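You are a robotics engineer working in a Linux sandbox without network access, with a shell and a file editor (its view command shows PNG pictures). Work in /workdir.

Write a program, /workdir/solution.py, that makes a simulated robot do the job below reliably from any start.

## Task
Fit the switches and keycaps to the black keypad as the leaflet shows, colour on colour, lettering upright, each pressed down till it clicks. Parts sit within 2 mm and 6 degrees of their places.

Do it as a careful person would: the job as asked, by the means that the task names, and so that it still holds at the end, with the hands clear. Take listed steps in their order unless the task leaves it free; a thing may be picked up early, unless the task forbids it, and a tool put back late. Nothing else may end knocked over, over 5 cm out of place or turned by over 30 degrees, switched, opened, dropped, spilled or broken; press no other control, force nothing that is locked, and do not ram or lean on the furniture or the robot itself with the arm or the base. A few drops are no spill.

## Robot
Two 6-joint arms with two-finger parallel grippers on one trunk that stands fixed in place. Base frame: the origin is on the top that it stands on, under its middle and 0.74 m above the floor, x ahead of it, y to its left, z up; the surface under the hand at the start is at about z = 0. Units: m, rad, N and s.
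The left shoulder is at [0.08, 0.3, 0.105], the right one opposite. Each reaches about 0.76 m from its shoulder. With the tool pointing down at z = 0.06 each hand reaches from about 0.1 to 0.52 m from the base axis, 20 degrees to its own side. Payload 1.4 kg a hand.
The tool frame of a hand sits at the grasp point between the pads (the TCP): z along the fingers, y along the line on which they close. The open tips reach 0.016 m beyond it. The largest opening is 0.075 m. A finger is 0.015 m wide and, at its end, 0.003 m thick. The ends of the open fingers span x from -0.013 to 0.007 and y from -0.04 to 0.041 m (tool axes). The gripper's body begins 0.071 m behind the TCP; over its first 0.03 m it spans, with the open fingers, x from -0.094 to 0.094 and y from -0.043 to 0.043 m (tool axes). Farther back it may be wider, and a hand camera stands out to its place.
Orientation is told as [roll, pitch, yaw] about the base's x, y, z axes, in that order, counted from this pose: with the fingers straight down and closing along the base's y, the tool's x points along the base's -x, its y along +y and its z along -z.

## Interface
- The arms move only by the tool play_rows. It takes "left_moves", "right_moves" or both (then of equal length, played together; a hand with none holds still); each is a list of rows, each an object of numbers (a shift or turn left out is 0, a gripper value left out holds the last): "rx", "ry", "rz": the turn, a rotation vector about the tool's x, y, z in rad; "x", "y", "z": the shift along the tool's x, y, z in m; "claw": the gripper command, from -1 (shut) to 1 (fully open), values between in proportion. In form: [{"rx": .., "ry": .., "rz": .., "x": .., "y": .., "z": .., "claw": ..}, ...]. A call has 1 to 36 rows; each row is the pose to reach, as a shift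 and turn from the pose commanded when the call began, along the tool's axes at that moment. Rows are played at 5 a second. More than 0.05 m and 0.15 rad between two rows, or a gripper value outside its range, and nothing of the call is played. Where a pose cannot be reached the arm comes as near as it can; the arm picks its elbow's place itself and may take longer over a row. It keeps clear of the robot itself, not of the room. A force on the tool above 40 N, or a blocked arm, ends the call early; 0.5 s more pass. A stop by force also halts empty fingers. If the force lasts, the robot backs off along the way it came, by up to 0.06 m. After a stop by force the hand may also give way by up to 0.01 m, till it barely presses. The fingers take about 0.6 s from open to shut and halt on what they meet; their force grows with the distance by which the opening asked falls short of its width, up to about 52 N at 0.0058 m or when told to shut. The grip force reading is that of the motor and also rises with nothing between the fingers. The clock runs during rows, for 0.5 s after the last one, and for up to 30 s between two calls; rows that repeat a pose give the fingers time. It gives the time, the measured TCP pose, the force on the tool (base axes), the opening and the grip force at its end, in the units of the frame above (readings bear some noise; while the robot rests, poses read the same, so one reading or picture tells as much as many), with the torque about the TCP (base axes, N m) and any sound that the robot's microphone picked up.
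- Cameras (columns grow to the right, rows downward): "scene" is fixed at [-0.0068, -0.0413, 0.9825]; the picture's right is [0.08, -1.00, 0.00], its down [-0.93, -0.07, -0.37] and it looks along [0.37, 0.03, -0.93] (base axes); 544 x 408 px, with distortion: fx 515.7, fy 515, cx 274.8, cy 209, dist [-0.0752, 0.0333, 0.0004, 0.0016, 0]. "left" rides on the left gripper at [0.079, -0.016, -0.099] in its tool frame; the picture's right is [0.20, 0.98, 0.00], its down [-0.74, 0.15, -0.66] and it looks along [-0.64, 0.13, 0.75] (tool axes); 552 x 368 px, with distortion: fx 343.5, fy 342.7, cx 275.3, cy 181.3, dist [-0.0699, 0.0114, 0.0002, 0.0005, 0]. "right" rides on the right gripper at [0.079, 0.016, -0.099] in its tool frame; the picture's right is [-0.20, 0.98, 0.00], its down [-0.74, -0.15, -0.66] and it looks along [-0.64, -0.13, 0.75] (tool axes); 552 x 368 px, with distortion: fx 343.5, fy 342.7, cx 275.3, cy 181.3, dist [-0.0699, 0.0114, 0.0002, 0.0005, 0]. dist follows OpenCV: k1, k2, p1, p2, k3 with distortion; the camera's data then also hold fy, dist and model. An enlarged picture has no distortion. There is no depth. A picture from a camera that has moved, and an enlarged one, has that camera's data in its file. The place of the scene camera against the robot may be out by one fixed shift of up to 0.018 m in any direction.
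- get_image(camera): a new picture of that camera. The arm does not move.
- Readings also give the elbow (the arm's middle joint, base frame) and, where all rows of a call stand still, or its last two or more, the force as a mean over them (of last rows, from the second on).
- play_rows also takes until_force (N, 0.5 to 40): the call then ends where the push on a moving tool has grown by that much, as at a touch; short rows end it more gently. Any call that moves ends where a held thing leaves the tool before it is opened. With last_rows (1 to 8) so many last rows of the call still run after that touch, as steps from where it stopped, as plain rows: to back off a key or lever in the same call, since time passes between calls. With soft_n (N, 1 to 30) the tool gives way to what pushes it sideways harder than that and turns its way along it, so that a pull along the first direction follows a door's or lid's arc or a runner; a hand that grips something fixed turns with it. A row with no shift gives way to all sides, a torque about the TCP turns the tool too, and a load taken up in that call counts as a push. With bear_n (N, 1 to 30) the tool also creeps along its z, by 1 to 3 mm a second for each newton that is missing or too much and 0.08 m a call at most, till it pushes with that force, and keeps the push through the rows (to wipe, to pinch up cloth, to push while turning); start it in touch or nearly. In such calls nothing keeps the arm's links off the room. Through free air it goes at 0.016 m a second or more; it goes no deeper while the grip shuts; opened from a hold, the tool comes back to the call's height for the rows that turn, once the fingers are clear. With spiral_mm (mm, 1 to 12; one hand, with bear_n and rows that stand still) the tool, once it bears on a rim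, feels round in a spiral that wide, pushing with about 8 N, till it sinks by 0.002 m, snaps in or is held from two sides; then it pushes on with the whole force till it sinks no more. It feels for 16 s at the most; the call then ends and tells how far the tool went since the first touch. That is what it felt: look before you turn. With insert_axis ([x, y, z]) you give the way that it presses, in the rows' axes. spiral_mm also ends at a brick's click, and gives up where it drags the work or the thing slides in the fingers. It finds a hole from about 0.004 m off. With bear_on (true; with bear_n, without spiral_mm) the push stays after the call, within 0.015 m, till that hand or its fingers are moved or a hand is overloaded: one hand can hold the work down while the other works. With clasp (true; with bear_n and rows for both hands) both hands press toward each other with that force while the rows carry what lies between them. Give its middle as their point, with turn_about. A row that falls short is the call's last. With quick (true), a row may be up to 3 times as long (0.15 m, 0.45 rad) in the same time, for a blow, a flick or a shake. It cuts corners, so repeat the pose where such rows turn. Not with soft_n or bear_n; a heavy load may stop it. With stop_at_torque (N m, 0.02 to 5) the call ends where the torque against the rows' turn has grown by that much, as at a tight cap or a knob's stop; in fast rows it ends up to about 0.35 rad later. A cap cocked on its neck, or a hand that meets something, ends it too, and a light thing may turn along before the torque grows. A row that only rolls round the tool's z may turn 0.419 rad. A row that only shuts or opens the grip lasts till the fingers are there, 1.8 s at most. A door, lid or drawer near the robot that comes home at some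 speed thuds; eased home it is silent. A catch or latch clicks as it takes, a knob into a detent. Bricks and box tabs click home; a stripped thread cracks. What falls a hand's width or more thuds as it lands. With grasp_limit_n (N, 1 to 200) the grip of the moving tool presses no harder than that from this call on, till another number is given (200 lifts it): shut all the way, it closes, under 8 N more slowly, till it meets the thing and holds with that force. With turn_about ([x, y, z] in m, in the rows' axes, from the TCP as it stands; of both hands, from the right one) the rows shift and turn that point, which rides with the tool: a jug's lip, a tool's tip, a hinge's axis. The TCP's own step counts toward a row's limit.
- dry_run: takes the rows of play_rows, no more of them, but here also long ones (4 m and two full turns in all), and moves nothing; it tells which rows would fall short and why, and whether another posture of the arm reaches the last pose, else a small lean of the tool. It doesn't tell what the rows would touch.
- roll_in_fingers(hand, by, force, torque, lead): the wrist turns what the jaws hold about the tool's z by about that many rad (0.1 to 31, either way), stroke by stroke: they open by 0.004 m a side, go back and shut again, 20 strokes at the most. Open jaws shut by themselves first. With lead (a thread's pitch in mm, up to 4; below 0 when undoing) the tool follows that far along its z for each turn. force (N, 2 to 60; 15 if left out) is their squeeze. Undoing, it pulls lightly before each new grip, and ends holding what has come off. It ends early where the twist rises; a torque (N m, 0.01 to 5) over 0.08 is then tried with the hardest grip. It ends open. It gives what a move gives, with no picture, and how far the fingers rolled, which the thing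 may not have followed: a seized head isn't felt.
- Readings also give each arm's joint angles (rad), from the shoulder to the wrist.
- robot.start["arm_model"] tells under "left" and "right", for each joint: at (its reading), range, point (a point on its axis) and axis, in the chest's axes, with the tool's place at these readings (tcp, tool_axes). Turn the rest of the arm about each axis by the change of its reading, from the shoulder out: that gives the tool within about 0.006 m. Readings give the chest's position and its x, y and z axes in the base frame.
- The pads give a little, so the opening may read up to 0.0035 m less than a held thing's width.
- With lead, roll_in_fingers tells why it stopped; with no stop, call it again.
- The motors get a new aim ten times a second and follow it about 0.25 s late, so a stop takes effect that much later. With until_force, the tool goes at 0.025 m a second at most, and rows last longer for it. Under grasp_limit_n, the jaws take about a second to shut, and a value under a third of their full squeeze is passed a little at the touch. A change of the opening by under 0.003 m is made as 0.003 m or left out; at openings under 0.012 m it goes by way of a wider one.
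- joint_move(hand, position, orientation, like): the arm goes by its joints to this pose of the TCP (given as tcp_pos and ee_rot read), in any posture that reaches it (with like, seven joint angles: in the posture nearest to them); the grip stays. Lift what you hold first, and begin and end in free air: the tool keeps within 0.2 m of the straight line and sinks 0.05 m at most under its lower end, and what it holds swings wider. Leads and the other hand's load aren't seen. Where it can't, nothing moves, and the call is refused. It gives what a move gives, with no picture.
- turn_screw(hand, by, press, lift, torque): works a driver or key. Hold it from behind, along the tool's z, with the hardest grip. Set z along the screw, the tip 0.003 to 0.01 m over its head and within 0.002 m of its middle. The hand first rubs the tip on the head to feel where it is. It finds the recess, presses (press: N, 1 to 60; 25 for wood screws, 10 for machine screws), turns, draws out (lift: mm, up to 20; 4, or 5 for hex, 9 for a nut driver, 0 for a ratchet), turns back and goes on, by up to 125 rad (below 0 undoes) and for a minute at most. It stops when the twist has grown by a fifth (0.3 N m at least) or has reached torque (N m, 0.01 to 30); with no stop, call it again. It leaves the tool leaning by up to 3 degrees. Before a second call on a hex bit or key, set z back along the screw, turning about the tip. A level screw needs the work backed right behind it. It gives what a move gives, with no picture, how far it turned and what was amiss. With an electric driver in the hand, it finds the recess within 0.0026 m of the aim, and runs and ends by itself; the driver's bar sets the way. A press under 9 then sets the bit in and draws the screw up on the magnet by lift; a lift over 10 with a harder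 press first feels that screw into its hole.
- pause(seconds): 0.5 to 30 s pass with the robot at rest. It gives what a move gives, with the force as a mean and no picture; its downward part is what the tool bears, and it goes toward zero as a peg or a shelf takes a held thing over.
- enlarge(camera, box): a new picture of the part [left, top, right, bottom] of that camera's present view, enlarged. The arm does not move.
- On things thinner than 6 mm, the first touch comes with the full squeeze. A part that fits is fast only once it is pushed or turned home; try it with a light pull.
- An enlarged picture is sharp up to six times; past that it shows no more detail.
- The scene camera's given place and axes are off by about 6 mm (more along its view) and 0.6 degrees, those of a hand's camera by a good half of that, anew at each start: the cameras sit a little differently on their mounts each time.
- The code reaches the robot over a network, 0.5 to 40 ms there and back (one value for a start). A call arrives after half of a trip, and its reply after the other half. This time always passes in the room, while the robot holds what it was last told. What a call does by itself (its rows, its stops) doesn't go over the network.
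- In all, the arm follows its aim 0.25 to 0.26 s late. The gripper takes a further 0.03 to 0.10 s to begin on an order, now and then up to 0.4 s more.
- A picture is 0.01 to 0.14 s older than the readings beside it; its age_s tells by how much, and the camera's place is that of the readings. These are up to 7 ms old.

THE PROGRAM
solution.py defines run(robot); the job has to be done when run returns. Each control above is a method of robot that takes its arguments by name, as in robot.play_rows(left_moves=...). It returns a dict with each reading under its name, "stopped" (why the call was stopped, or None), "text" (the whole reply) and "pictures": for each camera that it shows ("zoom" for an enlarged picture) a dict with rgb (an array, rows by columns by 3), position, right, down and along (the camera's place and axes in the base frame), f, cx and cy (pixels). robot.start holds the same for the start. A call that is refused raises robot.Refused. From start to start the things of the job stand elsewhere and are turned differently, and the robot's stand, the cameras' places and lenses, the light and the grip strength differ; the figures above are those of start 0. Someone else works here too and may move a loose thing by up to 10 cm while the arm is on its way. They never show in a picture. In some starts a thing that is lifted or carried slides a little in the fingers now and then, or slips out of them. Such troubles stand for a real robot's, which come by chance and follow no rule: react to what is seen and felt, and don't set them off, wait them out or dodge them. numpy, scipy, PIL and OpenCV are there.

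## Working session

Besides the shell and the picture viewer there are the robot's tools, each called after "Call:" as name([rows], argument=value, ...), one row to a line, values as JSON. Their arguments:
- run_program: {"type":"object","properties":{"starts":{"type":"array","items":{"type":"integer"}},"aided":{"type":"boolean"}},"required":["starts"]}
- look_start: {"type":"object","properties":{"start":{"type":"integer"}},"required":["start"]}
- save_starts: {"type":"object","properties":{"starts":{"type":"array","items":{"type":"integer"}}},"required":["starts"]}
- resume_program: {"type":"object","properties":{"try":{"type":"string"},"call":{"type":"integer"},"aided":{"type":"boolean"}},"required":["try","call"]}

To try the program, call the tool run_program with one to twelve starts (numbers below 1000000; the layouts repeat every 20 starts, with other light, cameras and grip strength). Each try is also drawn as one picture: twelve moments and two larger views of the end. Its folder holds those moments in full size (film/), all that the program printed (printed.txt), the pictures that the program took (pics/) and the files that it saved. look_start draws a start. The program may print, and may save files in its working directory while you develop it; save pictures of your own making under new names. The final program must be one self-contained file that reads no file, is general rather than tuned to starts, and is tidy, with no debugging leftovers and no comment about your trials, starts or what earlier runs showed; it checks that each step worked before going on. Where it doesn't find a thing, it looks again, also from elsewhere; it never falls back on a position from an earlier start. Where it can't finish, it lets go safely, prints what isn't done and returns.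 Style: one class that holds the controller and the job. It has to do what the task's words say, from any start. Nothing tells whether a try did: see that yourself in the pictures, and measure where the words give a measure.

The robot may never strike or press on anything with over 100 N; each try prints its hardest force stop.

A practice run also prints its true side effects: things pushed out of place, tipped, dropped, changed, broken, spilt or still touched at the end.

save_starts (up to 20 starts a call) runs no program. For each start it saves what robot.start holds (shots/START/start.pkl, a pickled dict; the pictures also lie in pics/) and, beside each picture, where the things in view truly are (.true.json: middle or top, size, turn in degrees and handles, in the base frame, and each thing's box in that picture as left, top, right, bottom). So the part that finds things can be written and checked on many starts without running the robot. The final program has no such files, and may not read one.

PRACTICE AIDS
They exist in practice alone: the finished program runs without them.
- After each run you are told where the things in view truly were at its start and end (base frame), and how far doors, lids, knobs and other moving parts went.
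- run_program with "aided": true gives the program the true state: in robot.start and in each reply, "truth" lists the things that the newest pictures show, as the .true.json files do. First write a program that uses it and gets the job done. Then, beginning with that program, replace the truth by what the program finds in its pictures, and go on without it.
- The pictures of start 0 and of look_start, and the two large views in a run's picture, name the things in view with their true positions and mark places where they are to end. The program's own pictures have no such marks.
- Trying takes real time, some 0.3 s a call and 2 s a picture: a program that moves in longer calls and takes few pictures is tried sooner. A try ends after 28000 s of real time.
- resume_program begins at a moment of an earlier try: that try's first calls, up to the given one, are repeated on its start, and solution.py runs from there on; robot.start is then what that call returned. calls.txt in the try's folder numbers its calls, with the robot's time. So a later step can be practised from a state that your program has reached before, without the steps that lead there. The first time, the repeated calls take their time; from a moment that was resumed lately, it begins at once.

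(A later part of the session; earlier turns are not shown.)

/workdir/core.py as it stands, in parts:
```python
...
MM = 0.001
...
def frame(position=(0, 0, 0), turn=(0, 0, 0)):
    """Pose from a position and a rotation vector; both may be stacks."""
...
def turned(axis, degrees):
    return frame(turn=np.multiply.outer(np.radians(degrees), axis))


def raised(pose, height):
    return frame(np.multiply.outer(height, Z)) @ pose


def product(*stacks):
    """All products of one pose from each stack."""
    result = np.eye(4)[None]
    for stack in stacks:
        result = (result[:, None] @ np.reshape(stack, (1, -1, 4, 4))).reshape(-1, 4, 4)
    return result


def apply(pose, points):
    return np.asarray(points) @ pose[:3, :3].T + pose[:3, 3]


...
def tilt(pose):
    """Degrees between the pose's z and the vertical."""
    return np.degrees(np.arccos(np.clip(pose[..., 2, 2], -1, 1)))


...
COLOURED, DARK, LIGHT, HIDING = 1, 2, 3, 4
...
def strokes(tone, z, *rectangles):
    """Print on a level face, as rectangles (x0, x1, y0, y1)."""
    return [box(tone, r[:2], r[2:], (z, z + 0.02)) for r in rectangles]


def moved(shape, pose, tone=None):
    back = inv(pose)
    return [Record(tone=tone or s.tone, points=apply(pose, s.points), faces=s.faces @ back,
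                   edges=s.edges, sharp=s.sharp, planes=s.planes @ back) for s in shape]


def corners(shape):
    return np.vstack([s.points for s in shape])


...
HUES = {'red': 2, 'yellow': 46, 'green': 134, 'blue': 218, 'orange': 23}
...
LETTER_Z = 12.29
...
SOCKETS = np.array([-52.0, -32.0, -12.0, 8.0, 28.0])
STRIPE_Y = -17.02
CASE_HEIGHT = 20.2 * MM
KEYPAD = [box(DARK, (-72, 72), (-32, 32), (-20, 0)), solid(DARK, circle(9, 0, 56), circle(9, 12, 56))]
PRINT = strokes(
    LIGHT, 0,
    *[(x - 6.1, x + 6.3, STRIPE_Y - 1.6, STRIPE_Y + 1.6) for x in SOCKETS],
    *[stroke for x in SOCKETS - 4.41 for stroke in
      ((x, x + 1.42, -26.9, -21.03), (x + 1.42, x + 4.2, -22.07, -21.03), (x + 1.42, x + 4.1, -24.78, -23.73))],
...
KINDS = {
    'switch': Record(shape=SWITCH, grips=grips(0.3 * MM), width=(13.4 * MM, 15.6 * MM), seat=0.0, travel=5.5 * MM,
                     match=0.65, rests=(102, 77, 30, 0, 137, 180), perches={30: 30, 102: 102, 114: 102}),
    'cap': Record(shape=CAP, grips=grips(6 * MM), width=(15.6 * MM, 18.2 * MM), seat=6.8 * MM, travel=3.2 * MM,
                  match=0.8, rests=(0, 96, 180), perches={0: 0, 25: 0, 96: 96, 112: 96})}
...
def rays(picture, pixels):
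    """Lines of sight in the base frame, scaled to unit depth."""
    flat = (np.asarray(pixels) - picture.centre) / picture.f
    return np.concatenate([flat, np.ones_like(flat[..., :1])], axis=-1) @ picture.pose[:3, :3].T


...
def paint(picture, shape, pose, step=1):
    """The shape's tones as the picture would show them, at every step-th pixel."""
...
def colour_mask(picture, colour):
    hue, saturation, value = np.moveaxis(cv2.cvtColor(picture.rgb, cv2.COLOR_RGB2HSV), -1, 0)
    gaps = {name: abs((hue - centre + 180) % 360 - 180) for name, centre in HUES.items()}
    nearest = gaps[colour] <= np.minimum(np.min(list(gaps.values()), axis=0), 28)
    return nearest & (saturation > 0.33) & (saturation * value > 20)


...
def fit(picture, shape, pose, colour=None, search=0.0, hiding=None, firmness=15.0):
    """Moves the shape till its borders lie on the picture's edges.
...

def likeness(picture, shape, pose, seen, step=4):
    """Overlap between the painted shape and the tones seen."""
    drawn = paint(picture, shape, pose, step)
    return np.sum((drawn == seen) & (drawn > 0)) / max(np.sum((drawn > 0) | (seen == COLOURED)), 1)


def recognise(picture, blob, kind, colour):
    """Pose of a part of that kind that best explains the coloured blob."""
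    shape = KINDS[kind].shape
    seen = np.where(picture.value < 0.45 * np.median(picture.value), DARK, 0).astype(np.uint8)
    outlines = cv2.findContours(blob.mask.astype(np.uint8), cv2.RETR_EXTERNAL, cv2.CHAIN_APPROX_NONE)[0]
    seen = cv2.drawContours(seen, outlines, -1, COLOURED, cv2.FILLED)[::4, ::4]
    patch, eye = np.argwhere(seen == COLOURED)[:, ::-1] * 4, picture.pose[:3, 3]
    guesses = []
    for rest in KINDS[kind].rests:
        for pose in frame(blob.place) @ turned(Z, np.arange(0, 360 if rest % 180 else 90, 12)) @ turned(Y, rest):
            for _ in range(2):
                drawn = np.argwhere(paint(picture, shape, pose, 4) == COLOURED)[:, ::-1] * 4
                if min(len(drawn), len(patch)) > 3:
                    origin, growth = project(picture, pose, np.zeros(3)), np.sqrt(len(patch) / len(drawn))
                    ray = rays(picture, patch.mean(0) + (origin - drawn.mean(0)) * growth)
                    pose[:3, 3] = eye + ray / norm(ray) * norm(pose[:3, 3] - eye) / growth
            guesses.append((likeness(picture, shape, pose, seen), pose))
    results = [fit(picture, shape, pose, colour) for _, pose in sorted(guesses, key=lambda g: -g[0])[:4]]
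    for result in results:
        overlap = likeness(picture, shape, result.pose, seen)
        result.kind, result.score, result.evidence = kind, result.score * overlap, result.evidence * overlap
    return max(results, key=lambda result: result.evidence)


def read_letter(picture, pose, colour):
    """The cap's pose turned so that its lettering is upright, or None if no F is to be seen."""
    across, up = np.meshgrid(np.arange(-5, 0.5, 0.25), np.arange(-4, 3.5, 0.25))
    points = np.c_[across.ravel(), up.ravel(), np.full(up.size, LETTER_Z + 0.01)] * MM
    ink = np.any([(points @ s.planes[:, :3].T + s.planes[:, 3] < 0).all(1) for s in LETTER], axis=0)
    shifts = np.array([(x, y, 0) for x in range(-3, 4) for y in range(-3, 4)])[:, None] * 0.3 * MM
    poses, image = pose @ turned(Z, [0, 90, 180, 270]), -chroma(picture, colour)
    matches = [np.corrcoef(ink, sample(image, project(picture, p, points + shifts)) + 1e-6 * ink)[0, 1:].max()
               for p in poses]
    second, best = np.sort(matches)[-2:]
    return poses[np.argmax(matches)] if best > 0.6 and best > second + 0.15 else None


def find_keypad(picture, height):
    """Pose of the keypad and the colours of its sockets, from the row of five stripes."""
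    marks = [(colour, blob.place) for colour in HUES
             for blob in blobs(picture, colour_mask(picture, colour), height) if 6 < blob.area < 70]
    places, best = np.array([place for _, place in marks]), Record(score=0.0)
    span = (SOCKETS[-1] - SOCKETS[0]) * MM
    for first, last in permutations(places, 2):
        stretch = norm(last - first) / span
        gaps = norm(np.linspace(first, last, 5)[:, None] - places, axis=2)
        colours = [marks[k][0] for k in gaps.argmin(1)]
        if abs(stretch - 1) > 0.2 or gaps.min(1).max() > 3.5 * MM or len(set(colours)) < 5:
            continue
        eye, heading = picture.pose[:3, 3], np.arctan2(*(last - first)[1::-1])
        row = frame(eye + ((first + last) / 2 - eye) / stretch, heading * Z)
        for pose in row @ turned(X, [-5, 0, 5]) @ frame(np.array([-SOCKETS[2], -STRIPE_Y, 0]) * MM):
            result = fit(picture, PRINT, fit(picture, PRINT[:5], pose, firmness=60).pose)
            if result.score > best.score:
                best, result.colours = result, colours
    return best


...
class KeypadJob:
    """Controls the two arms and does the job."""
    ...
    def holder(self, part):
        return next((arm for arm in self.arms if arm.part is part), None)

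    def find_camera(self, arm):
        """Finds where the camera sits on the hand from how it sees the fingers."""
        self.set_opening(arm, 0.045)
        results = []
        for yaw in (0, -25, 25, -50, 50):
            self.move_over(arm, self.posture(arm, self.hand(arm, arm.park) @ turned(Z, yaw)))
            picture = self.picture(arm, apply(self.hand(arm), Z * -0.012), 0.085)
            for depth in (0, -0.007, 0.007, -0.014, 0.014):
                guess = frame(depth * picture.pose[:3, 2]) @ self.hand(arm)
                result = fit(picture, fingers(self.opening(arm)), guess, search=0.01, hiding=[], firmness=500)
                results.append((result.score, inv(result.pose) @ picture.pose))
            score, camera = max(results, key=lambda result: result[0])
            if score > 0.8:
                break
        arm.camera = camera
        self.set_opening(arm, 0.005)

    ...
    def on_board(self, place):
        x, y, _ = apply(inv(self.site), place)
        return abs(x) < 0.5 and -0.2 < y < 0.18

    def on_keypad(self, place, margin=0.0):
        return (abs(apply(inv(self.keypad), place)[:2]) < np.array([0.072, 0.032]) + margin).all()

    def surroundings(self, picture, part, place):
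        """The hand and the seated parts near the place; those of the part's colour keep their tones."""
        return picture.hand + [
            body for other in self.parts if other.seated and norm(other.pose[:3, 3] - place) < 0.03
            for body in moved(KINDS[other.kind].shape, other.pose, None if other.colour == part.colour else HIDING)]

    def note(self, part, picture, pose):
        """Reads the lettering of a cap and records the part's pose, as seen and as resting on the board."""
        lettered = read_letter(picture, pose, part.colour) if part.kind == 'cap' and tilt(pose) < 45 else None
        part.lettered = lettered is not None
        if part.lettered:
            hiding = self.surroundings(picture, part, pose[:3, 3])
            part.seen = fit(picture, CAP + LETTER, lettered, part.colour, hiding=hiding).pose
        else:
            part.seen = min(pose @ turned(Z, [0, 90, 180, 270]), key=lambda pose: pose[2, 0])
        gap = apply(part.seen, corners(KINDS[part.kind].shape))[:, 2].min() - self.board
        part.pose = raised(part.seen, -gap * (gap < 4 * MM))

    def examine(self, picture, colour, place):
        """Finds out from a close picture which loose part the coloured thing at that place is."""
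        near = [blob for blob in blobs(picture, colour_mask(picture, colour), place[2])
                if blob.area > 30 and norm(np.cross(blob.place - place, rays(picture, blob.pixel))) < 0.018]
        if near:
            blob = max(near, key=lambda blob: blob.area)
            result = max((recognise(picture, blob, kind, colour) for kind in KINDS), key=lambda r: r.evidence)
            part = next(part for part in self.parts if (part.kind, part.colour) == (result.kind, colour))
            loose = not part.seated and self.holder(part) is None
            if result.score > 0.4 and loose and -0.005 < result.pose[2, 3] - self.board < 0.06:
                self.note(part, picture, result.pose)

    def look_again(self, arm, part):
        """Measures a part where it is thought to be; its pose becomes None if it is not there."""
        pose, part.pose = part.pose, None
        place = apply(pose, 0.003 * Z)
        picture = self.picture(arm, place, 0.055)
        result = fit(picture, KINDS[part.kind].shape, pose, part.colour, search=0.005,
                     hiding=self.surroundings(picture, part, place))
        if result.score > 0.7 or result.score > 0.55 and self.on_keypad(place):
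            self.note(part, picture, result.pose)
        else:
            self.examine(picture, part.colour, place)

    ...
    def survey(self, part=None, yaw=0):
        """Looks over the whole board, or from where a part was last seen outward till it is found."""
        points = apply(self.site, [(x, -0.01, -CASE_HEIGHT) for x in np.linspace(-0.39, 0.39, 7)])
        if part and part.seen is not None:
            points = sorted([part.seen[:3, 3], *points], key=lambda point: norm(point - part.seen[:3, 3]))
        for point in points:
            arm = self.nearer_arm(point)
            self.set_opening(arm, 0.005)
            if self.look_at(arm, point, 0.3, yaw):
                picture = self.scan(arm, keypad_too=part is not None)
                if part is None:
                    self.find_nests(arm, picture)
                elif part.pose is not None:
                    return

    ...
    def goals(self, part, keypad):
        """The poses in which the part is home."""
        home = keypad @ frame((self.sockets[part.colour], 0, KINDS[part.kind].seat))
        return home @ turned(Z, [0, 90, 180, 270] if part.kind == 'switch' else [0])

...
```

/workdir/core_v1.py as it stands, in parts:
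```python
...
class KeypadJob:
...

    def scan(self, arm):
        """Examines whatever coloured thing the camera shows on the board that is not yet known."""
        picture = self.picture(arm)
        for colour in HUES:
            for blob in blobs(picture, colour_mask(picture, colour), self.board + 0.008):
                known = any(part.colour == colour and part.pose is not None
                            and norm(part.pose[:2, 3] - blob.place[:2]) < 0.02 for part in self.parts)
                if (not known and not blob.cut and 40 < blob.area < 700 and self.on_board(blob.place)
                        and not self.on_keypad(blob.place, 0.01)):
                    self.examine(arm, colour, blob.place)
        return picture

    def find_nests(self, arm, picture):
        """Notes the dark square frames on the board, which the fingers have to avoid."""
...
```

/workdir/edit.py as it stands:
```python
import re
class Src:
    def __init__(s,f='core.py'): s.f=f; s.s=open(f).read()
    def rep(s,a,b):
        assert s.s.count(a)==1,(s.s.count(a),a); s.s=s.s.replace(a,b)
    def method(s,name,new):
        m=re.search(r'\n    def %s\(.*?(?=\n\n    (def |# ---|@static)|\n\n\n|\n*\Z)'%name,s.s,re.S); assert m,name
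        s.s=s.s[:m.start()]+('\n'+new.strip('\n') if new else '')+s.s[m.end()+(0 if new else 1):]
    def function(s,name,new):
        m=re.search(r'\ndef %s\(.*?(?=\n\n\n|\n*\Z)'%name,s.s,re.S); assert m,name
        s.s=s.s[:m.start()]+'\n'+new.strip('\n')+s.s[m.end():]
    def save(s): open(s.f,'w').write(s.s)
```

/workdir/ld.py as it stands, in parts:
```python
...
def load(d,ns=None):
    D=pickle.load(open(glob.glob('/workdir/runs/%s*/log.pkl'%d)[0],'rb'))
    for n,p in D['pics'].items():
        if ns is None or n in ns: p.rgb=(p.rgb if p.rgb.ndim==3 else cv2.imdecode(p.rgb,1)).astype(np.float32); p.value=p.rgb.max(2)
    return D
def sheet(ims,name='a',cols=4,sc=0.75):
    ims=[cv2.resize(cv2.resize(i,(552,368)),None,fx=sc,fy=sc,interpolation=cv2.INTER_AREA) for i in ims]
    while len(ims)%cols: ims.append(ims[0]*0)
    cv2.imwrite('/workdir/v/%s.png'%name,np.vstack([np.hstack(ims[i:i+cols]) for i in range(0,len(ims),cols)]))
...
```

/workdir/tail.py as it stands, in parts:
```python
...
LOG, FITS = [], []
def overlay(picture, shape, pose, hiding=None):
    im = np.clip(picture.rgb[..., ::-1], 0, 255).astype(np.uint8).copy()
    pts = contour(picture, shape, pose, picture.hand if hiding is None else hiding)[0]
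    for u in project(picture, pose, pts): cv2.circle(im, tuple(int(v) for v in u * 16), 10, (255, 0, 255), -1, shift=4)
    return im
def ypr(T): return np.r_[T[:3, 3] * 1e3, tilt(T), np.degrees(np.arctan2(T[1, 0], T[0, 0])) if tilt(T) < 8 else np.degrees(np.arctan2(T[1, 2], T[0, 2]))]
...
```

```bash
cd /workdir && cp core.py core_v4.py && cat > ed3.py <<'E'
exec(open('edit.py').read()); S=Src()
S.function('blobs','''
def blobs(picture, mask, height, known=()):
    """Patches of the mask, each with its place and size at that height; known things do not count."""
    hidden = np.pad(paint(picture, picture.hand, np.eye(4))[1:-1, 1:-1], 1, constant_values=1)
    hidden = cv2.dilate(hidden, np.ones((5, 5), np.uint8)) > 0
    margin = int(picture.f * 3 * MM / (picture.pose[2, 3] - height)) + 1
    fresh = cv2.dilate(paint(picture, known, np.eye(4)), np.ones((margin, margin), np.uint8)) == 0
    count, labels = cv2.connectedComponents(mask.astype(np.uint8))
    cut, sizes = (np.bincount(labels[where], minlength=count) for where in (hidden, fresh))
    found = []
    for label in np.flatnonzero(sizes[1:] >= 10) + 1:
        pixel = np.argwhere(fresh & (labels == label)).mean(0)[::-1]
        ray = rays(picture, pixel)
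        depth = (height - picture.pose[2, 3]) / min(ray[2], -0.01)
        found.append(Record(place=picture.pose[:3, 3] + depth * ray, pixel=pixel, cut=cut[label] > 0,
                            area=sizes[label] * (depth / picture.f / MM) ** 2 / norm(ray), mask=labels == label))
    return found
''')
S.function('likeness','''
def lying(kind, crooked):
    """Poses in which a part may lie on the ground at z = 0: at rest on a flat top, or crooked in any way."""
    if crooked:
        poses = product(turned(Z, np.arange(0, 360, 18)), turned(Y, np.arange(10, 180, 18)), turned(Z, [0, 30, 60]))
    else:
        poses = np.vstack([turned(Z, np.arange(0, 360 if rest % 180 else 90, 12)) @ turned(Y, rest)
                           for rest in KINDS[kind].rests])
    return raised(poses, -(poses[:, 2, :3] @ corners(KINDS[kind].shape).T).min(1))
''')
S.function('recognise','''
def recognise(picture, blob, kind, colour, poses, hiding, step=4):
    """Finds which of these poses, shifted along the ground, best explains the coloured blob, and refines it."""
    shape, eye = KINDS[kind].shape, picture.pose[:3, 3]
    outlines = cv2.findContours(blob.mask.astype(np.uint8), cv2.RETR_EXTERNAL, cv2.CHAIN_APPROX_NONE)[0]
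    coloured = cv2.drawContours(np.zeros(blob.mask.shape, np.uint8), outlines, -1, 1, cv2.FILLED)[::step, ::step] > 0
    dark = ~coloured & (picture.value[::step, ::step] < max(0.45 * np.median(picture.value), 70))
    fresh = paint(picture, hiding, np.eye(4), step) == 0
    gains = {COLOURED: np.float32(fresh * np.where(coloured, 1, -1)), DARK: np.float32(fresh * np.where(dark, 0.3, -1))}

    def shifted(pose, pixel):
        ray = rays(picture, pixel)
        return frame(eye + ray * (pose[2, 3] - eye[2]) / ray[2] - pose[:3, 3]) @ pose

    guesses, middle = [], np.array(coloured.shape[::-1]) // 2
    for pose in poses:
        drawn = paint(picture, shape, shifted(pose, blob.pixel), step)
        origin = tuple(int(k) for k in blob.pixel / step)
        match = sum(cv2.filter2D(gain, -1, np.float32(drawn == tone), anchor=origin, borderType=cv2.BORDER_CONSTANT)
                    for tone, gain in gains.items())
        guesses.append((match.max(), shifted(pose, blob.pixel + step * (np.array(cv2.minMaxLoc(match)[3]) - origin))))
    guesses.sort(key=lambda guess: -guess[0])
    results = [fit(picture, shape, pose, colour, hiding=hiding) for _, pose in guesses[:4 + len(poses) // 80]]
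    for result in results:
        drawn = paint(picture, shape, result.pose, step)
        agreed = np.where(drawn == DARK, dark, coloured & (drawn > 0))
        overlap = np.sum(fresh & agreed) / max(np.sum(fresh & (coloured | (drawn > 0))), 1)
        result.score, result.evidence = result.score * overlap, result.evidence * overlap
    return max(results, key=lambda result: result.evidence)
'''.replace("    guesses, middle = [], np.array(coloured.shape[::-1]) // 2\n","    guesses = []\n"))
S.method('surroundings','''
    def surroundings(self, picture, colour, place):
        """The hand and the seated parts near the place; those of that colour keep their tones."""
        return picture.hand + [
            body for other in self.parts if other.seated and norm(other.pose[:3, 3] - place) < 0.04
            for body in moved(KINDS[other.kind].shape, other.pose, None if other.colour == colour else HIDING)]

    def coloured_blobs(self, picture, colour, height):
        """Patches of that colour, apart from its stripe and what is seated beside it."""
        known = [body for part in self.parts if part.seated and part.colour == colour
                 for body in moved(KINDS[part.kind].shape, part.pose)]
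        return blobs(picture, colour_mask(picture, colour), height, known + moved(STRIPES, self.keypad))
''')
S.s=S.s.replace("self.surroundings(picture, part, ","self.surroundings(picture, part.colour, ")
S.rep('''PRINT = strokes(
    LIGHT, 0,
    *[(x - 6.1, x + 6.3, STRIPE_Y - 1.6, STRIPE_Y + 1.6) for x in SOCKETS],
''','''STRIPES = strokes(LIGHT, 0, *[(x - 6.1, x + 6.3, STRIPE_Y - 1.6, STRIPE_Y + 1.6) for x in SOCKETS])
PRINT = STRIPES + strokes(
    LIGHT, 0,
''')
S.rep("PRINT[:5]","STRIPES")
S.method('examine','''
    def examine(self, picture, colour, place):
        """Finds out from a close picture which loose part the coloured thing at that place is, and how it lies."""
        near = [blob for blob in self.coloured_blobs(picture, colour, place[2])
                if blob.area > 30 and norm(np.cross(blob.place - place, rays(picture, blob.pixel))) < 0.018]
        loose = [part for part in self.parts if part.colour == colour and not part.seated and not self.holder(part)]
        if not near or not loose:
            return
        blob, results = max(near, key=lambda blob: blob.area), []
        searches = [(False, 0), (True, 0)]
        if self.on_keypad(place, 0.03):
            searches += [(True, CASE_HEIGHT), (True, CASE_HEIGHT + 0.008), (True, CASE_HEIGHT + 0.016)]
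        for crooked, height in searches:
            for part in loose:
                poses = raised(lying(part.kind, crooked), self.board + height)
                hiding = self.surroundings(picture, colour, place)
                results.append((recognise(picture, blob, part.kind, colour, poses, hiding), part))
            best, part = max(results, key=lambda result: result[0].evidence)
            if best.score > 0.55:
                break
        if best.score > 0.4 and -0.005 < best.pose[2, 3] - self.board < 0.06:
            self.note(part, picture, best.pose)
''')
S.method('scan','''
    def scan(self, arm):
        """Examines what the camera shows on the board in the colour of a loose part, where none is known to be."""
        picture = self.picture(arm)
        for colour in HUES:
            loose = [part for part in self.parts if part.colour == colour and not part.seated and not self.holder(part)]
            for blob in self.coloured_blobs(picture, colour, self.board + 0.008) if loose else ():
                gaps = [norm(np.cross(part.pose[:3, 3] - blob.place, rays(picture, blob.pixel)))
                        for part in loose if part.pose is not None]
                if min(gaps, default=1) > 0.016 and not blob.cut and 40 < blob.area < 800 and self.on_board(blob.place):
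                    self.examine(self.picture(arm, blob.place, 0.055), colour, blob.place)
        return picture
''')
S.rep("picture = self.scan(arm, keypad_too=part is not None)","picture = self.scan(arm)")
S.save()
E
python3 ed3.py; cat > e13.py <<'E'
exec(open('ld.py').read())
import re,time
bad=[];ims=[];rows=[]
for s in sys.argv[1:]:
    D=load(s); job=KeypadJob.__new__(KeypadJob); vars(job).update(D['state'])
    for p in job.parts: p.seated=False
    for a in job.arms: a.part=None
    for n,p in D['pics'].items():
        fs=[f for f in D['fits'] if f[0]==n and f[3] and not f[4]]
        if len(fs)<8 or n>130: continue
        old=max(fs,key=lambda f:f[5].evidence); colour=old[3]
        got=[]
        job.note=lambda part,pic,pose: got.append((part,pose))
        FITS.clear(); t=time.time(); job.examine(p,colour,old[5].pose[:3,3]); t=time.time()-t
        f=max(FITS,key=lambda f:f[5].evidence) if FITS else None
        print(s,n,colour,'old',len(old[1]),'%.2f'%old[5].score,'tilt %.0f'%tilt(old[5].pose),'new',f and (len(f[1]),'%.2f'%f[5].score,'%.0f'%tilt(f[5].pose),((f[5].pose-old[5].pose)[:3,3]*1e3).round(1)),len(FITS),'%.1fs'%t)
E
python3 e13.py 026_start3 026_start1 026_start10
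```

```text
026_start3 57 yellow old 7 0.62 tilt 104 new (7, '0.57', '96', array([ 15.6,  -5.3, -15.7])) 31 4.3s
026_start3 66 yellow old 1 0.97 tilt 0 new (1, '0.97', '0', array([-0.1,  0. ,  0.1])) 9 0.8s
026_start3 67 green old 1 0.94 tilt 0 new (1, '0.94', '0', array([-0.3,  0.2,  0.2])) 9 0.7s
026_start3 68 orange old 7 0.69 tilt 103 new (7, '0.71', '103', array([ 0., -0., -0.])) 9 0.7s
026_start3 78 red old 7 0.61 tilt 102 new (7, '0.63', '102', array([ 1. , -0.4, -0.9])) 9 0.7s
026_start3 83 red old 1 0.94 tilt 0 new (1, '0.94', '0', array([ 0., -0., -0.])) 9 0.7s
026_start3 84 green old 7 0.71 tilt 102 new (7, '0.72', '102', array([-0.7,  0.3,  0.5])) 9 0.7s
026_start3 85 blue old 7 0.69 tilt 102 new (7, '0.69', '102', array([-0.1,  0.1,  0.1])) 9 0.8s
026_start3 86 blue old 1 0.93 tilt 0 new (1, '0.93', '0', array([-0.2,  0.1,  0.2])) 9 0.7s
026_start3 87 orange old 1 0.93 tilt 0 new (1, '0.93', '0', array([ 0., -0., -0.])) 9 0.7s
026_start3 130 red old 7 0.74 tilt 102 new (7, '0.79', '101', array([-0.,  0., -0.])) 9 0.8s
026_start1 54 yellow old 7 0.78 tilt 102 new (7, '0.78', '102', array([-0.2,  0. ,  0.2])) 9 0.7s
026_start1 55 green old 7 0.73 tilt 102 new (7, '0.72', '102', array([-0.2,  0.1,  0.2])) 9 0.7s
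026_start1 56 blue old 7 0.75 tilt 103 new (7, '0.69', '103', array([-1.3,  0.5,  0.8])) 9 0.7s
026_start1 64 red old 7 0.46 tilt 102 new (7, '0.58', '102', array([-5.7,  2.1,  4.6])) 9 0.7s
026_start1 65 green old 1 0.93 tilt 0 new (1, '0.93', '0', array([-0.1,  0.1,  0.1])) 9 0.8s
026_start1 66 blue old 1 0.94 tilt 0 new (1, '0.94', '0', array([ 0., -0., -0.])) 9 0.8s
026_start1 73 red old 1 0.92 tilt 1 new (1, '0.92', '0', array([-1.1,  1. ,  0.8])) 9 0.7s
026_start1 74 orange old 7 0.71 tilt 102 new (7, '0.70', '102', array([-0.7,  0.7,  0.5])) 9 0.8s
026_start1 80 yellow old 1 0.93 tilt 0 new (1, '0.93', '0', array([-0.,  0.,  0.])) 9 0.8s
026_start1 85 orange old 1 0.80 tilt 1 new (1, '0.87', '0', array([-0.2,  0.5,  0.3])) 9 0.8s
026_start10 52 red old 7 0.84 tilt 102 new (7, '0.84', '102', array([-0.1,  0. ,  0. ])) 9 0.8s
026_start10 53 yellow old 7 0.77 tilt 102 new (7, '0.77', '102', array([-0.,  0.,  0.])) 9 0.8s
026_start10 60 red old 1 0.91 tilt 1 new (1, '0.90', '0', array([-1.9,  3.1,  1.5])) 9 0.7s
026_start10 61 green old 1 0.92 tilt 0 new (1, '0.92', '0', array([-0.1,  0.1,  0.1])) 9 0.8s
026_start10 62 green old 7 0.71 tilt 101 new (7, '0.65', '101', array([-0.8,  0.7,  0.6])) 9 0.7s
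026_start10 63 blue old 1 0.92 tilt 0 new (1, '0.92', '0', array([-0.4,  0.4,  0.3])) 9 0.7s
026_start10 64 orange old 7 0.63 tilt 102 new (7, '0.70', '102', array([ 0.9, -1.3, -0.6])) 9 0.6s
026_start10 77 yellow old 1 0.94 tilt 1 new (1, '0.94', '1', array([-0.2,  0.2,  0.2])) 9 0.8s
026_start10 78 blue old 7 0.74 tilt 102 new (7, '0.74', '102', array([-0.1,  0.1,  0.1])) 9 0.8s
026_start10 84 orange old 1 0.89 tilt 0 new (1, '0.91', '0', array([-0.,  0.,  0.])) 9 0.8s
```

```bash
cd /workdir && cat > e13.py <<'E'
exec(open('ld.py').read())
import time
ims=[]
for s,n,colour,k,place in (('026_start4',535,'green',7,(0.293,-0.177,0.035)),('026_start4',540,'green',7,None),('026_start5',436,'red',5,None),('026_start5',441,'red',5,None),('026_start5',640,'yellow',5,None),('026_start5',644,'yellow',5,None)):
    D=load(s,[n]); job=KeypadJob.__new__(KeypadJob); vars(job).update(D['state']); job.keypad=job.site
    for i,p in enumerate(job.parts):
        p.seated=i<k; p.pose=job.goals(p,job.keypad)[0] if p.seated else None
    for a in job.arms: a.part=None
    p=D['pics'][n]; got=[]
    job.note=lambda part,pic,pose: got.append((part,pose))
    b=max(job.coloured_blobs(p,colour,job.board+0.03),key=lambda b:b.area)
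    FITS.clear(); t=time.time(); job.examine(p,colour,b.place); t=time.time()-t
    f=max(FITS,key=lambda f:f[5].evidence)
    tr=[x for x in D['log'][n-1]['reply']['truth'] if x['name']==colour+' keycap']
    print(s,n,'area %.0f'%b.area,'%.2f'%f[5].score,ypr(inv(job.keypad)@f[5].pose),len(got),len(FITS),'%.1fs'%t,tr and (tr[0]['centre'],tr[0]['tilt']))
    ims.append(label(overlay(p,f[1],f[5].pose,f[4]['hiding']),'%d %.2f'%(n,f[5].score)))
sheet(ims,cols=3,sc=0.9)
E
python3 e13.py
```

```text
026_start4 535 area 99 0.55 [ -5.4  -17.52  -0.44 122.61  93.57] 1 15 2.2s ([0.286, -0.168, 0.037], 57)Traceback (most recent call last):
  File "/workdir/e13.py", line 13, in <module>
    f=max(FITS,key=lambda f:f[5].evidence)
ValueError: max() iterable argument is empty
```

View /workdir/v/a.png

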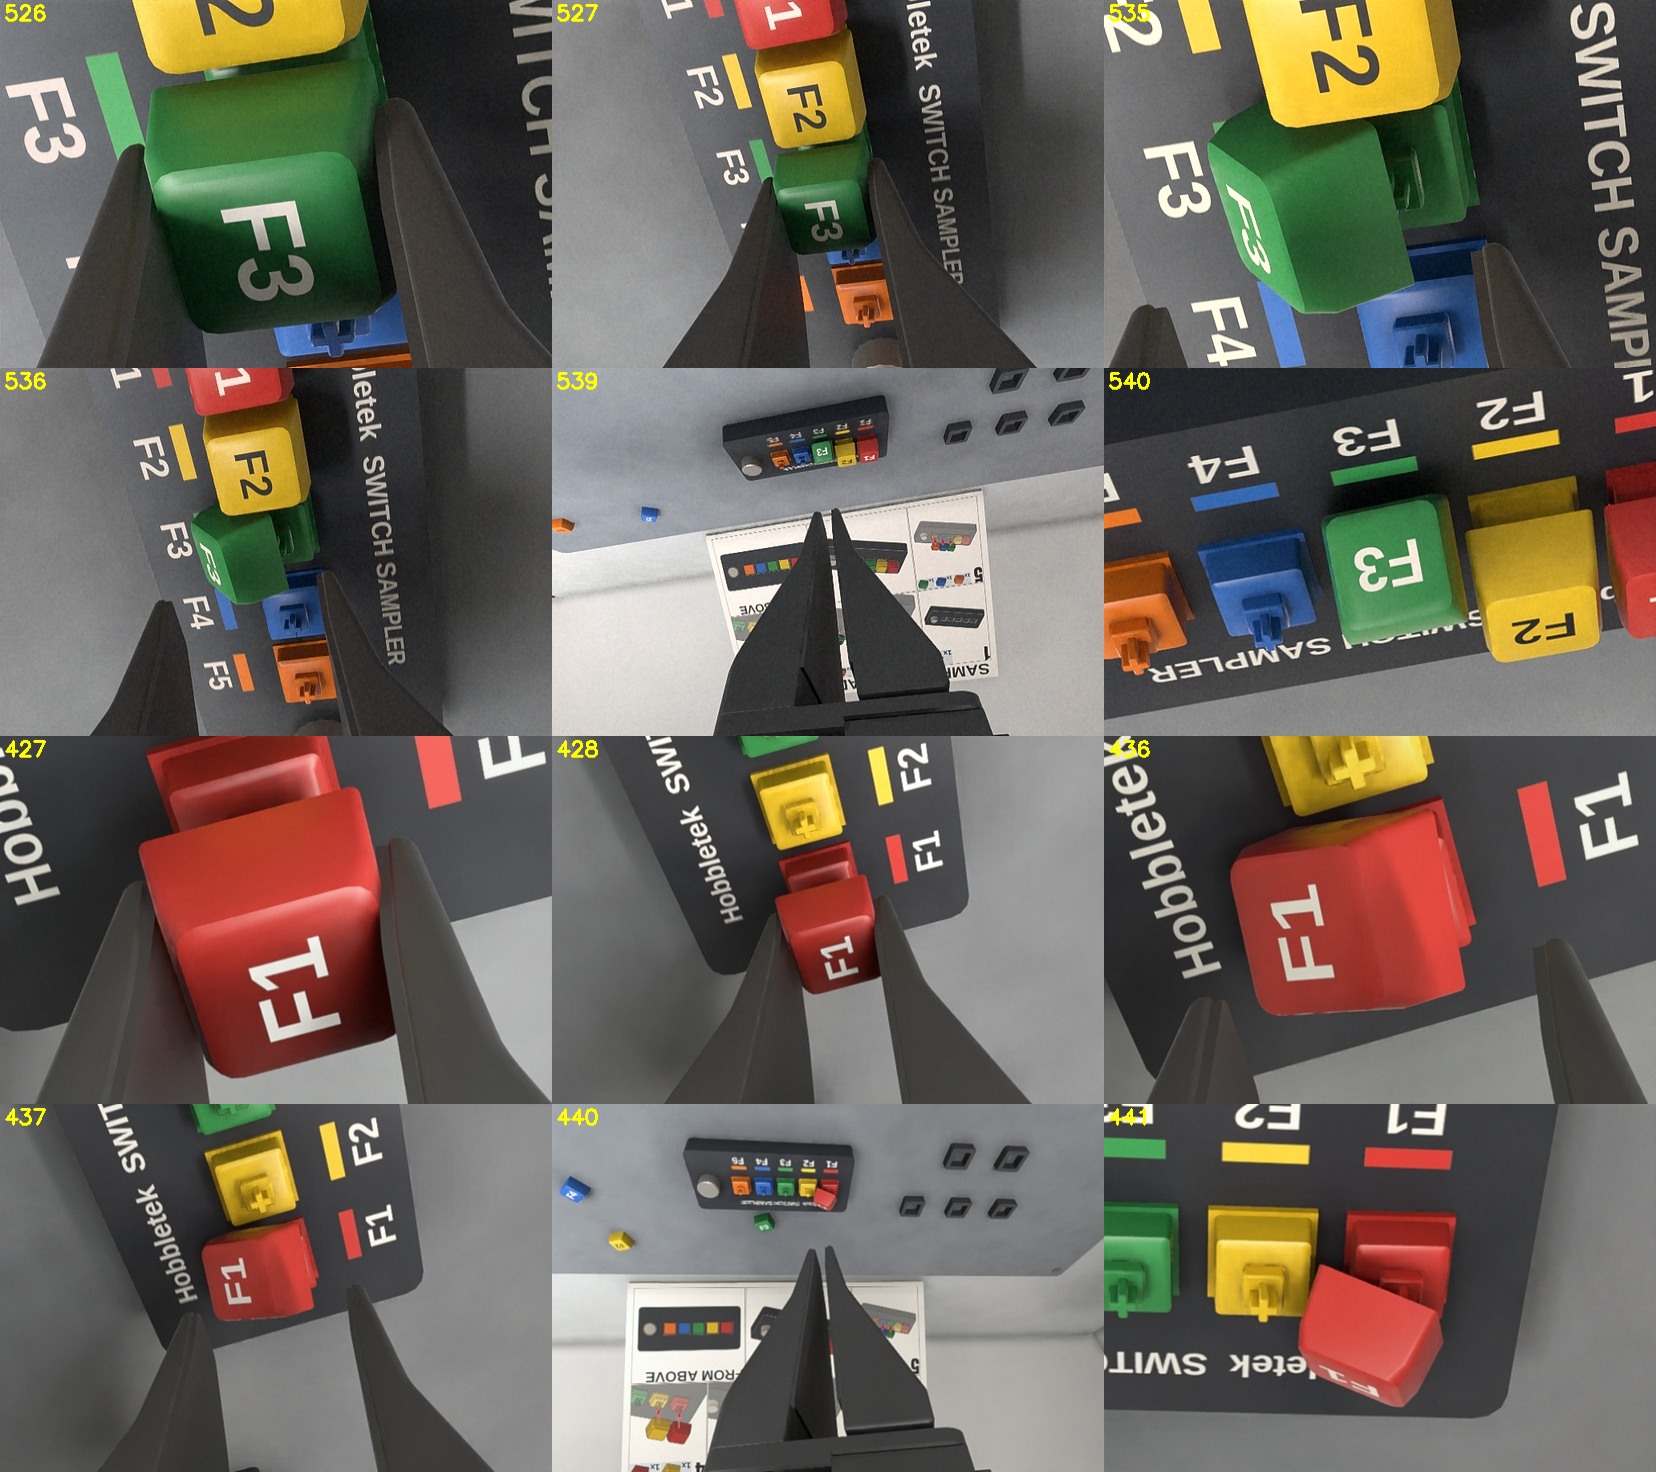

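```bash
cd /workdir && cat > ed3.py <<'E'
exec(open('edit.py').read()); S=Src()
S.rep('''    fresh = paint(picture, hiding, np.eye(4), step) == 0
    gains = {COLOURED: np.float32(fresh * np.where(coloured, 1, -1)), DARK: np.float32(fresh * np.where(dark, 0.3, -1))}
''','''    known = paint(picture, hiding, np.eye(4), step)
    shown, fresh = np.float32(known != HIDING), coloured & (known == 0)
    gains = {COLOURED: shown * (1.2 * coloured + 0.8 * fresh - 1), DARK: shown * (1.3 * dark - 1)}
''')
S.rep("cv2.filter2D(gain, -1, np.float32(drawn == tone), anchor","cv2.filter2D(gain, -1, 1.0 * (drawn == tone), anchor")
S.rep("shown, fresh = np.float32(known != HIDING), coloured","shown, fresh = known != HIDING, coloured")
S.rep("np.sum(fresh & agreed) / max(np.sum(fresh & (coloured | (drawn > 0))), 1)","np.sum(shown & agreed) / max(np.sum(fresh | shown & (drawn > 0)), 1)")
S.rep("if blob.area > 30 and norm(np.cross","if blob.area > 8 and norm(np.cross")
S.rep("            if best.score > 0.55:\n                break\n        if best.score > 0.4 and","            if best.score > 0.55 and not self.on_keypad(best.pose[:3, 3], 0.02):\n                break\n        if best.score > 0.4 and")
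S.save()
E
python3 ed3.py; python3 e13.py
```

```text
026_start4 535 area 99 0.55 [ -5.4  -17.52  -0.44 122.61  93.57] 1 48 8.0s ([0.286, -0.168, 0.037], 57)Traceback (most recent call last):
  File "/workdir/e13.py", line 13, in <module>
    f=max(FITS,key=lambda f:f[5].evidence)
ValueError: max() iterable argument is empty
```

```bash
cd /workdir && sed -i "s/    f=max(FITS,key=lambda f:f\[5\].evidence)/    if not FITS: print(n,[(b.area,b.place) for b in job.coloured_blobs(p,colour,job.board+0.03)]); continue\n    f=max(FITS,key=lambda f:f[5].evidence)\n    print([('%.0f'%tilt(x[5].pose),'%.2f'%x[5].score,'%.0f'%x[5].evidence) for x in sorted(FITS,key=lambda f:-f[5].evidence)[:6]])/" e13.py && python3 e13.py
```

```text
[('123', '0.55', '37'), ('84', '0.54', '35'), ('85', '0.49', '25'), ('133', '0.43', '15'), ('63', '0.43', '13'), ('97', '0.40', '7')]
026_start4 535 area 99 0.55 [ -5.4  -17.52  -0.44 122.61  93.57] 1 48 8.0s ([0.286, -0.168, 0.037], 57)
540 [(np.float64(1.9178429289501668), array([ 0.3 , -0.18,  0.04]))]
[('45', '0.80', '144'), ('45', '0.73', '124'), ('158', '0.57', '40'), ('136', '0.60', '38'), ('167', '0.44', '20'), ('61', '0.42', '19')]
026_start5 436 area 90 0.80 [-50.01  -0.28   8.07  44.63  57.45] 1 48 7.9s ([0.35, -0.083, 0.039], 45)
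[('44', '0.85', '88'), ('106', '0.54', '33'), ('162', '0.47', '25'), ('121', '0.46', '16'), ('63', '0.47', '15'), ('17', '0.42', '12')]
026_start5 441 area 181 0.85 [-50.48   1.61   9.77  43.64  55.75] 1 48 7.6s ([0.35, -0.083, 0.039], 45)
[('18', '0.94', '194'), ('18', '0.94', '194'), ('18', '0.94', '193'), ('165', '0.76', '114'), ('165', '0.76', '114'), ('167', '0.73', '96')]
026_start5 640 area 37 0.94 [-28.17  -1.75   8.49  18.14   2.79] 1 48 8.1s ([0.344, -0.105, 0.041], 18)
[('162', '0.91', '186'), ('18', '0.93', '185'), ('18', '0.93', '185'), ('18', '0.93', '185'), ('158', '0.90', '151'), ('150', '0.84', '108')]
026_start5 644 area 45 0.91 [ -22.12   -1.04   18.03  162.1  -173.58] 1 48 8.1s ([0.344, -0.105, 0.041], 18)
```

View /workdir/v/a.png

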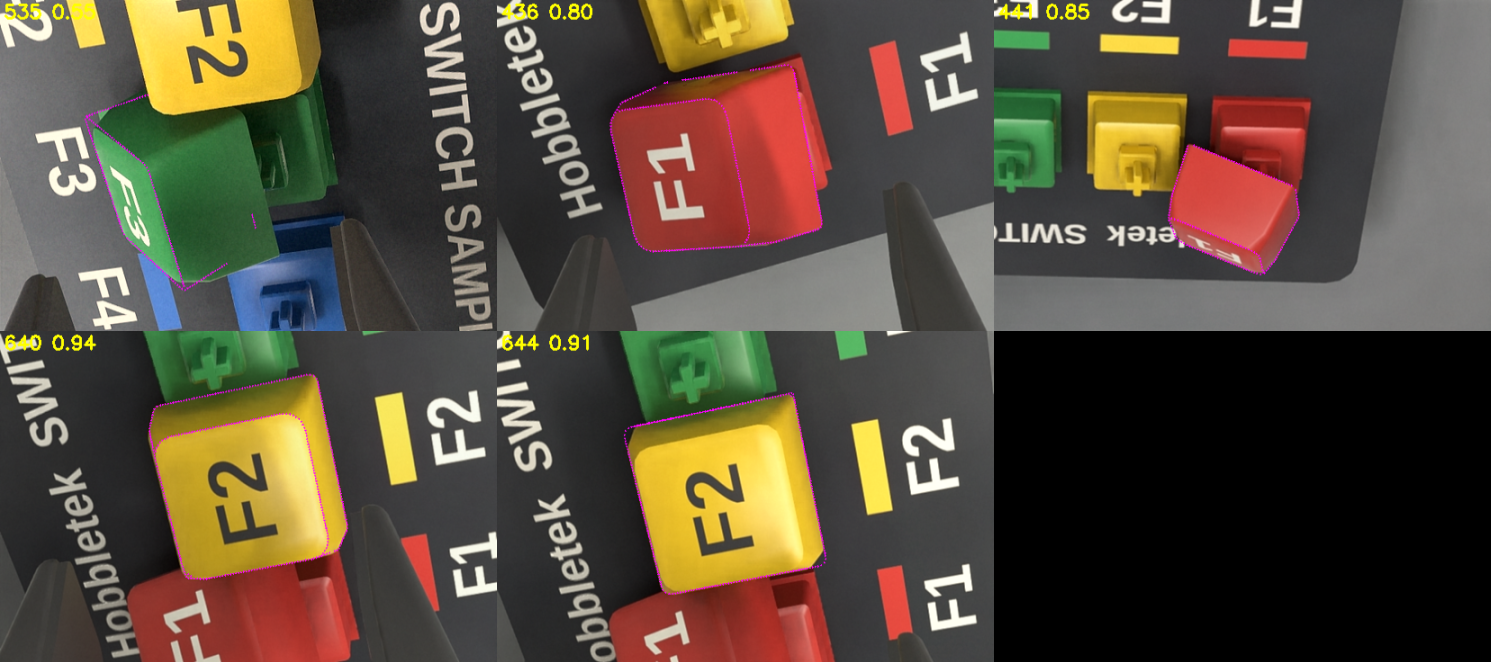

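```bash
cd /workdir && cat > ed3.py <<'E'
exec(open('edit.py').read()); S=Src()
S.function('blobs','''
def blobs(picture, mask, height, known=()):
    """Patches of the mask, each with its place and size at that height; known things hardly count."""
    hidden = np.pad(paint(picture, picture.hand, np.eye(4))[1:-1, 1:-1], 1, constant_values=1)
    hidden = cv2.dilate(hidden, np.ones((5, 5), np.uint8)) > 0
    margin = int(picture.f * 3 * MM / (picture.pose[2, 3] - height)) + 1
    weights = np.where(cv2.dilate(paint(picture, known, np.eye(4)), np.ones((margin, margin), np.uint8)), 0.05, 1)
    count, labels = cv2.connectedComponents(mask.astype(np.uint8))
    sizes = np.bincount(labels.ravel(), weights.ravel(), count)
    found = []
    for label in np.flatnonzero(sizes[1:] >= 10) + 1:
        patch = labels == label
        pixel = weights[patch] @ np.argwhere(patch)[:, ::-1] / sizes[label]
        ray = rays(picture, pixel)
        depth = (height - picture.pose[2, 3]) / min(ray[2], -0.01)
        found.append(Record(place=picture.pose[:3, 3] + depth * ray, pixel=pixel, cut=hidden[patch].any(),
                            area=sizes[label] * (depth / picture.f / MM) ** 2 / norm(ray), mask=patch))
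    return found
''')
S.rep('''    guesses.sort(key=lambda guess: -guess[0])
    results = [fit(picture, shape, pose, colour, hiding=hiding) for _, pose in guesses[:4 + len(poses) // 80]]
    for result in results:
        drawn = paint(picture, shape, result.pose, step)
        agreed = np.where(drawn == DARK, dark, coloured & (drawn > 0))
        overlap = np.sum(shown & agreed) / max(np.sum(fresh | shown & (drawn > 0)), 1)
        result.score, result.evidence = result.score * overlap, result.evidence * overlap
    return max(results, key=lambda result: result.evidence)
''','''    guesses.sort(key=lambda guess: -guess[0])
    results = sorted((refined(pose) for _, pose in guesses[:4 + len(poses) // 80]), key=lambda result: -result.evidence)
    if kind == 'cap':
        results += [refined(result.pose @ frame(LETTER_Z * MM * Z, np.pi * X)) for result in results[:2]]
    return max(results, key=lambda result: result.evidence)
''')
S.rep('''    guesses = []
    for pose in poses:
''','''    def refined(pose):
        result = fit(picture, shape, pose, colour, hiding=hiding)
        drawn = paint(picture, shape, result.pose, step)
        agreed = np.where(drawn == DARK, dark, coloured & (drawn > 0))
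        overlap = np.sum(shown & agreed) / max(np.sum(fresh | shown & (drawn > 0)), 1)
        lettered = kind == 'cap' and read_letter(picture, result.pose, colour) is not None
        return Record(pose=result.pose, score=result.score * overlap, evidence=result.evidence * overlap * (1 + lettered))

    guesses = []
    for pose in poses:
''')
S.rep('''    across, up = np.meshgrid(np.arange(-5, 0.5, 0.25)''','''    if apply(inv(pose), picture.pose[:3, 3])[2] < 0.04:
        return None
    across, up = np.meshgrid(np.arange(-5, 0.5, 0.25)''')
S.save()
E
python3 ed3.py; cat > e13.py <<'E'
exec(open('ld.py').read())
import time
ims=[]
for s,n,colour,k,place in (('026_start4',535,'green',7,(0.293,-0.177,0.035)),('026_start4',540,'green',7,None),('026_start5',436,'red',5,None),('026_start5',441,'red',5,None),('026_start5',640,'yellow',5,None),('026_start5',644,'yellow',5,None)):
    D=load(s,[n]); job=KeypadJob.__new__(KeypadJob); vars(job).update(D['state']); job.keypad=job.site
    for i,p in enumerate(job.parts):
        p.seated=i<k; p.pose=job.goals(p,job.keypad)[0] if p.seated else None
    for a in job.arms: a.part=None
    p=D['pics'][n]; got=[]
    job.note=lambda part,pic,pose: got.append((part,pose))
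    b=max(job.coloured_blobs(p,colour,job.board+0.03),key=lambda b:b.area)
    FITS.clear(); t=time.time(); job.examine(p,colour,b.place); t=time.time()-t
    tr=[x for x in D['log'][n-1]['reply']['truth'] if x['name']==colour+' keycap']
    print(s,n,'area %.0f'%b.area,got and ypr(inv(job.keypad)@got[0][1]),len(FITS),'%.1fs'%t,tr and (tr[0]['centre'],tr[0]['tilt']))
E
python3 e13.py
```

```text
026_start4 535 area 113 [-13.18  -4.06   7.63  56.46 -87.67] 58 8.8s ([0.286, -0.168, 0.037], 57)
026_start4 540 area 14 [-10.94  20.56 -10.71  44.34 -97.52] 58 8.2s ([0.286, -0.168, 0.037], 57)
026_start5 436 area 104 [-50.01  -0.29   8.08  44.69  57.46] 58 8.1s ([0.35, -0.083, 0.039], 45)
026_start5 441 area 195 [-50.21  12.82  -1.74 106.57 106.89] 58 7.7s ([0.35, -0.083, 0.039], 45)
026_start5 640 area 53 [-28.18  -1.75   8.47  18.12   2.8 ] 58 8.7s ([0.344, -0.105, 0.041], 18)
026_start5 644 area 60 [-25.83  -0.45   9.43  18.16   2.17] 58 9.0s ([0.344, -0.105, 0.041], 18)
```

```bash
cd /workdir && cat > ed3.py <<'E'
exec(open('edit.py').read()); S=Src()
S.method('examine','''
    def is_possible(self, part, pose):
        """Tells whether the part can lie at that pose: near the board, and not sunk into it or the keypad."""
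        points = apply(pose, corners([body for body in KINDS[part.kind].shape if body.tone == COLOURED]))
        grounds = self.board + CASE_HEIGHT * np.array([self.on_keypad(point, -4 * MM) for point in points])
        return -8 * MM < (points[:, 2] - grounds).min() + 4 * MM * (grounds.max() == self.board) - 4 * MM < 0.03

    def examine(self, picture, colour, place):
        """Finds out from a close picture which loose part the coloured thing at that place is, and how it lies."""
        near = [blob for blob in self.coloured_blobs(picture, colour, place[2])
                if blob.area > 8 and norm(np.cross(blob.place - place, rays(picture, blob.pixel))) < 0.018]
        if not near:
            return
        blob, hiding = max(near, key=lambda blob: blob.area), self.surroundings(picture, colour, place)
        heights = [CASE_HEIGHT + above for above in (0, 0.008, 0.016) if self.on_keypad(place, 0.03)]
        best = Record(score=0.0, evidence=-np.inf)
        for crooked, height in [(False, 0), (True, 0)] + [(True, height) for height in heights]:
            for part in self.loose_parts(colour):
                poses = raised(lying(part.kind, crooked), self.board + height)
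                result = recognise(picture, blob, part.kind, colour, poses, hiding)
                if result.evidence > best.evidence and self.is_possible(part, result.pose):
                    best, result.part = result, part
            if best.score > 0.55 and not self.on_keypad(best.pose[:3, 3], 0.02):
                break
        if best.score > 0.4:
            self.note(best.part, picture, best.pose)
'''.replace('''        grounds = self.board + CASE_HEIGHT * np.array([self.on_keypad(point, -4 * MM) for point in points])
        return -8 * MM < (points[:, 2] - grounds).min() + 4 * MM * (grounds.max() == self.board) - 4 * MM < 0.03
''','''        floors = [CASE_HEIGHT - 4 * MM if self.on_keypad(point, -4 * MM) else -8 * MM for point in points]
        return 0 < (points[:, 2] - self.board - floors).min() < 0.035
'''))
S.rep('''            loose = [part for part in self.parts if part.colour == colour and not part.seated and not self.holder(part)]
            for blob''','''            loose = self.loose_parts(colour)
            for blob''')
S.rep('''    def find_camera(self, arm):''','''    def loose_parts(self, colour):
        return [part for part in self.parts if part.colour == colour and not part.seated and not self.holder(part)]

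    def find_camera(self, arm):''')
S.rep("turned(Y, np.arange(10, 180, 18)), turned(Z, [0, 30, 60]))","turned(Y, np.arange(10, 180, 16)), turned(Z, [0, 22, 45, 68]))")
S.rep("guesses[:4 + len(poses) // 80]","guesses[:4 + len(poses) // 50]")
S.save()
E
python3 ed3.py; python3 e13.py
```

```text
026_start4 535 area 113 [-13.21  -4.06   7.65  56.45 -87.58] 98 14.1s ([0.286, -0.168, 0.037], 57)
026_start4 540 area 14 [-13.22  -4.75   2.15  10.3  110.35] 98 11.9s ([0.286, -0.168, 0.037], 57)
026_start5 436 area 104 [-50.02  -0.28   8.06  44.63  57.42] 98 12.9s ([0.35, -0.083, 0.039], 45)
026_start5 441 area 195 [-46.87  -2.25  21.77 162.65 168.04] 98 12.3s ([0.35, -0.083, 0.039], 45)
026_start5 640 area 53 [-28.18  -1.75   8.47  18.12   2.8 ] 98 13.5s ([0.344, -0.105, 0.041], 18)
026_start5 644 area 60 [-25.83  -0.45   9.44  18.16   2.16] 98 13.6s ([0.344, -0.105, 0.041], 18)
```

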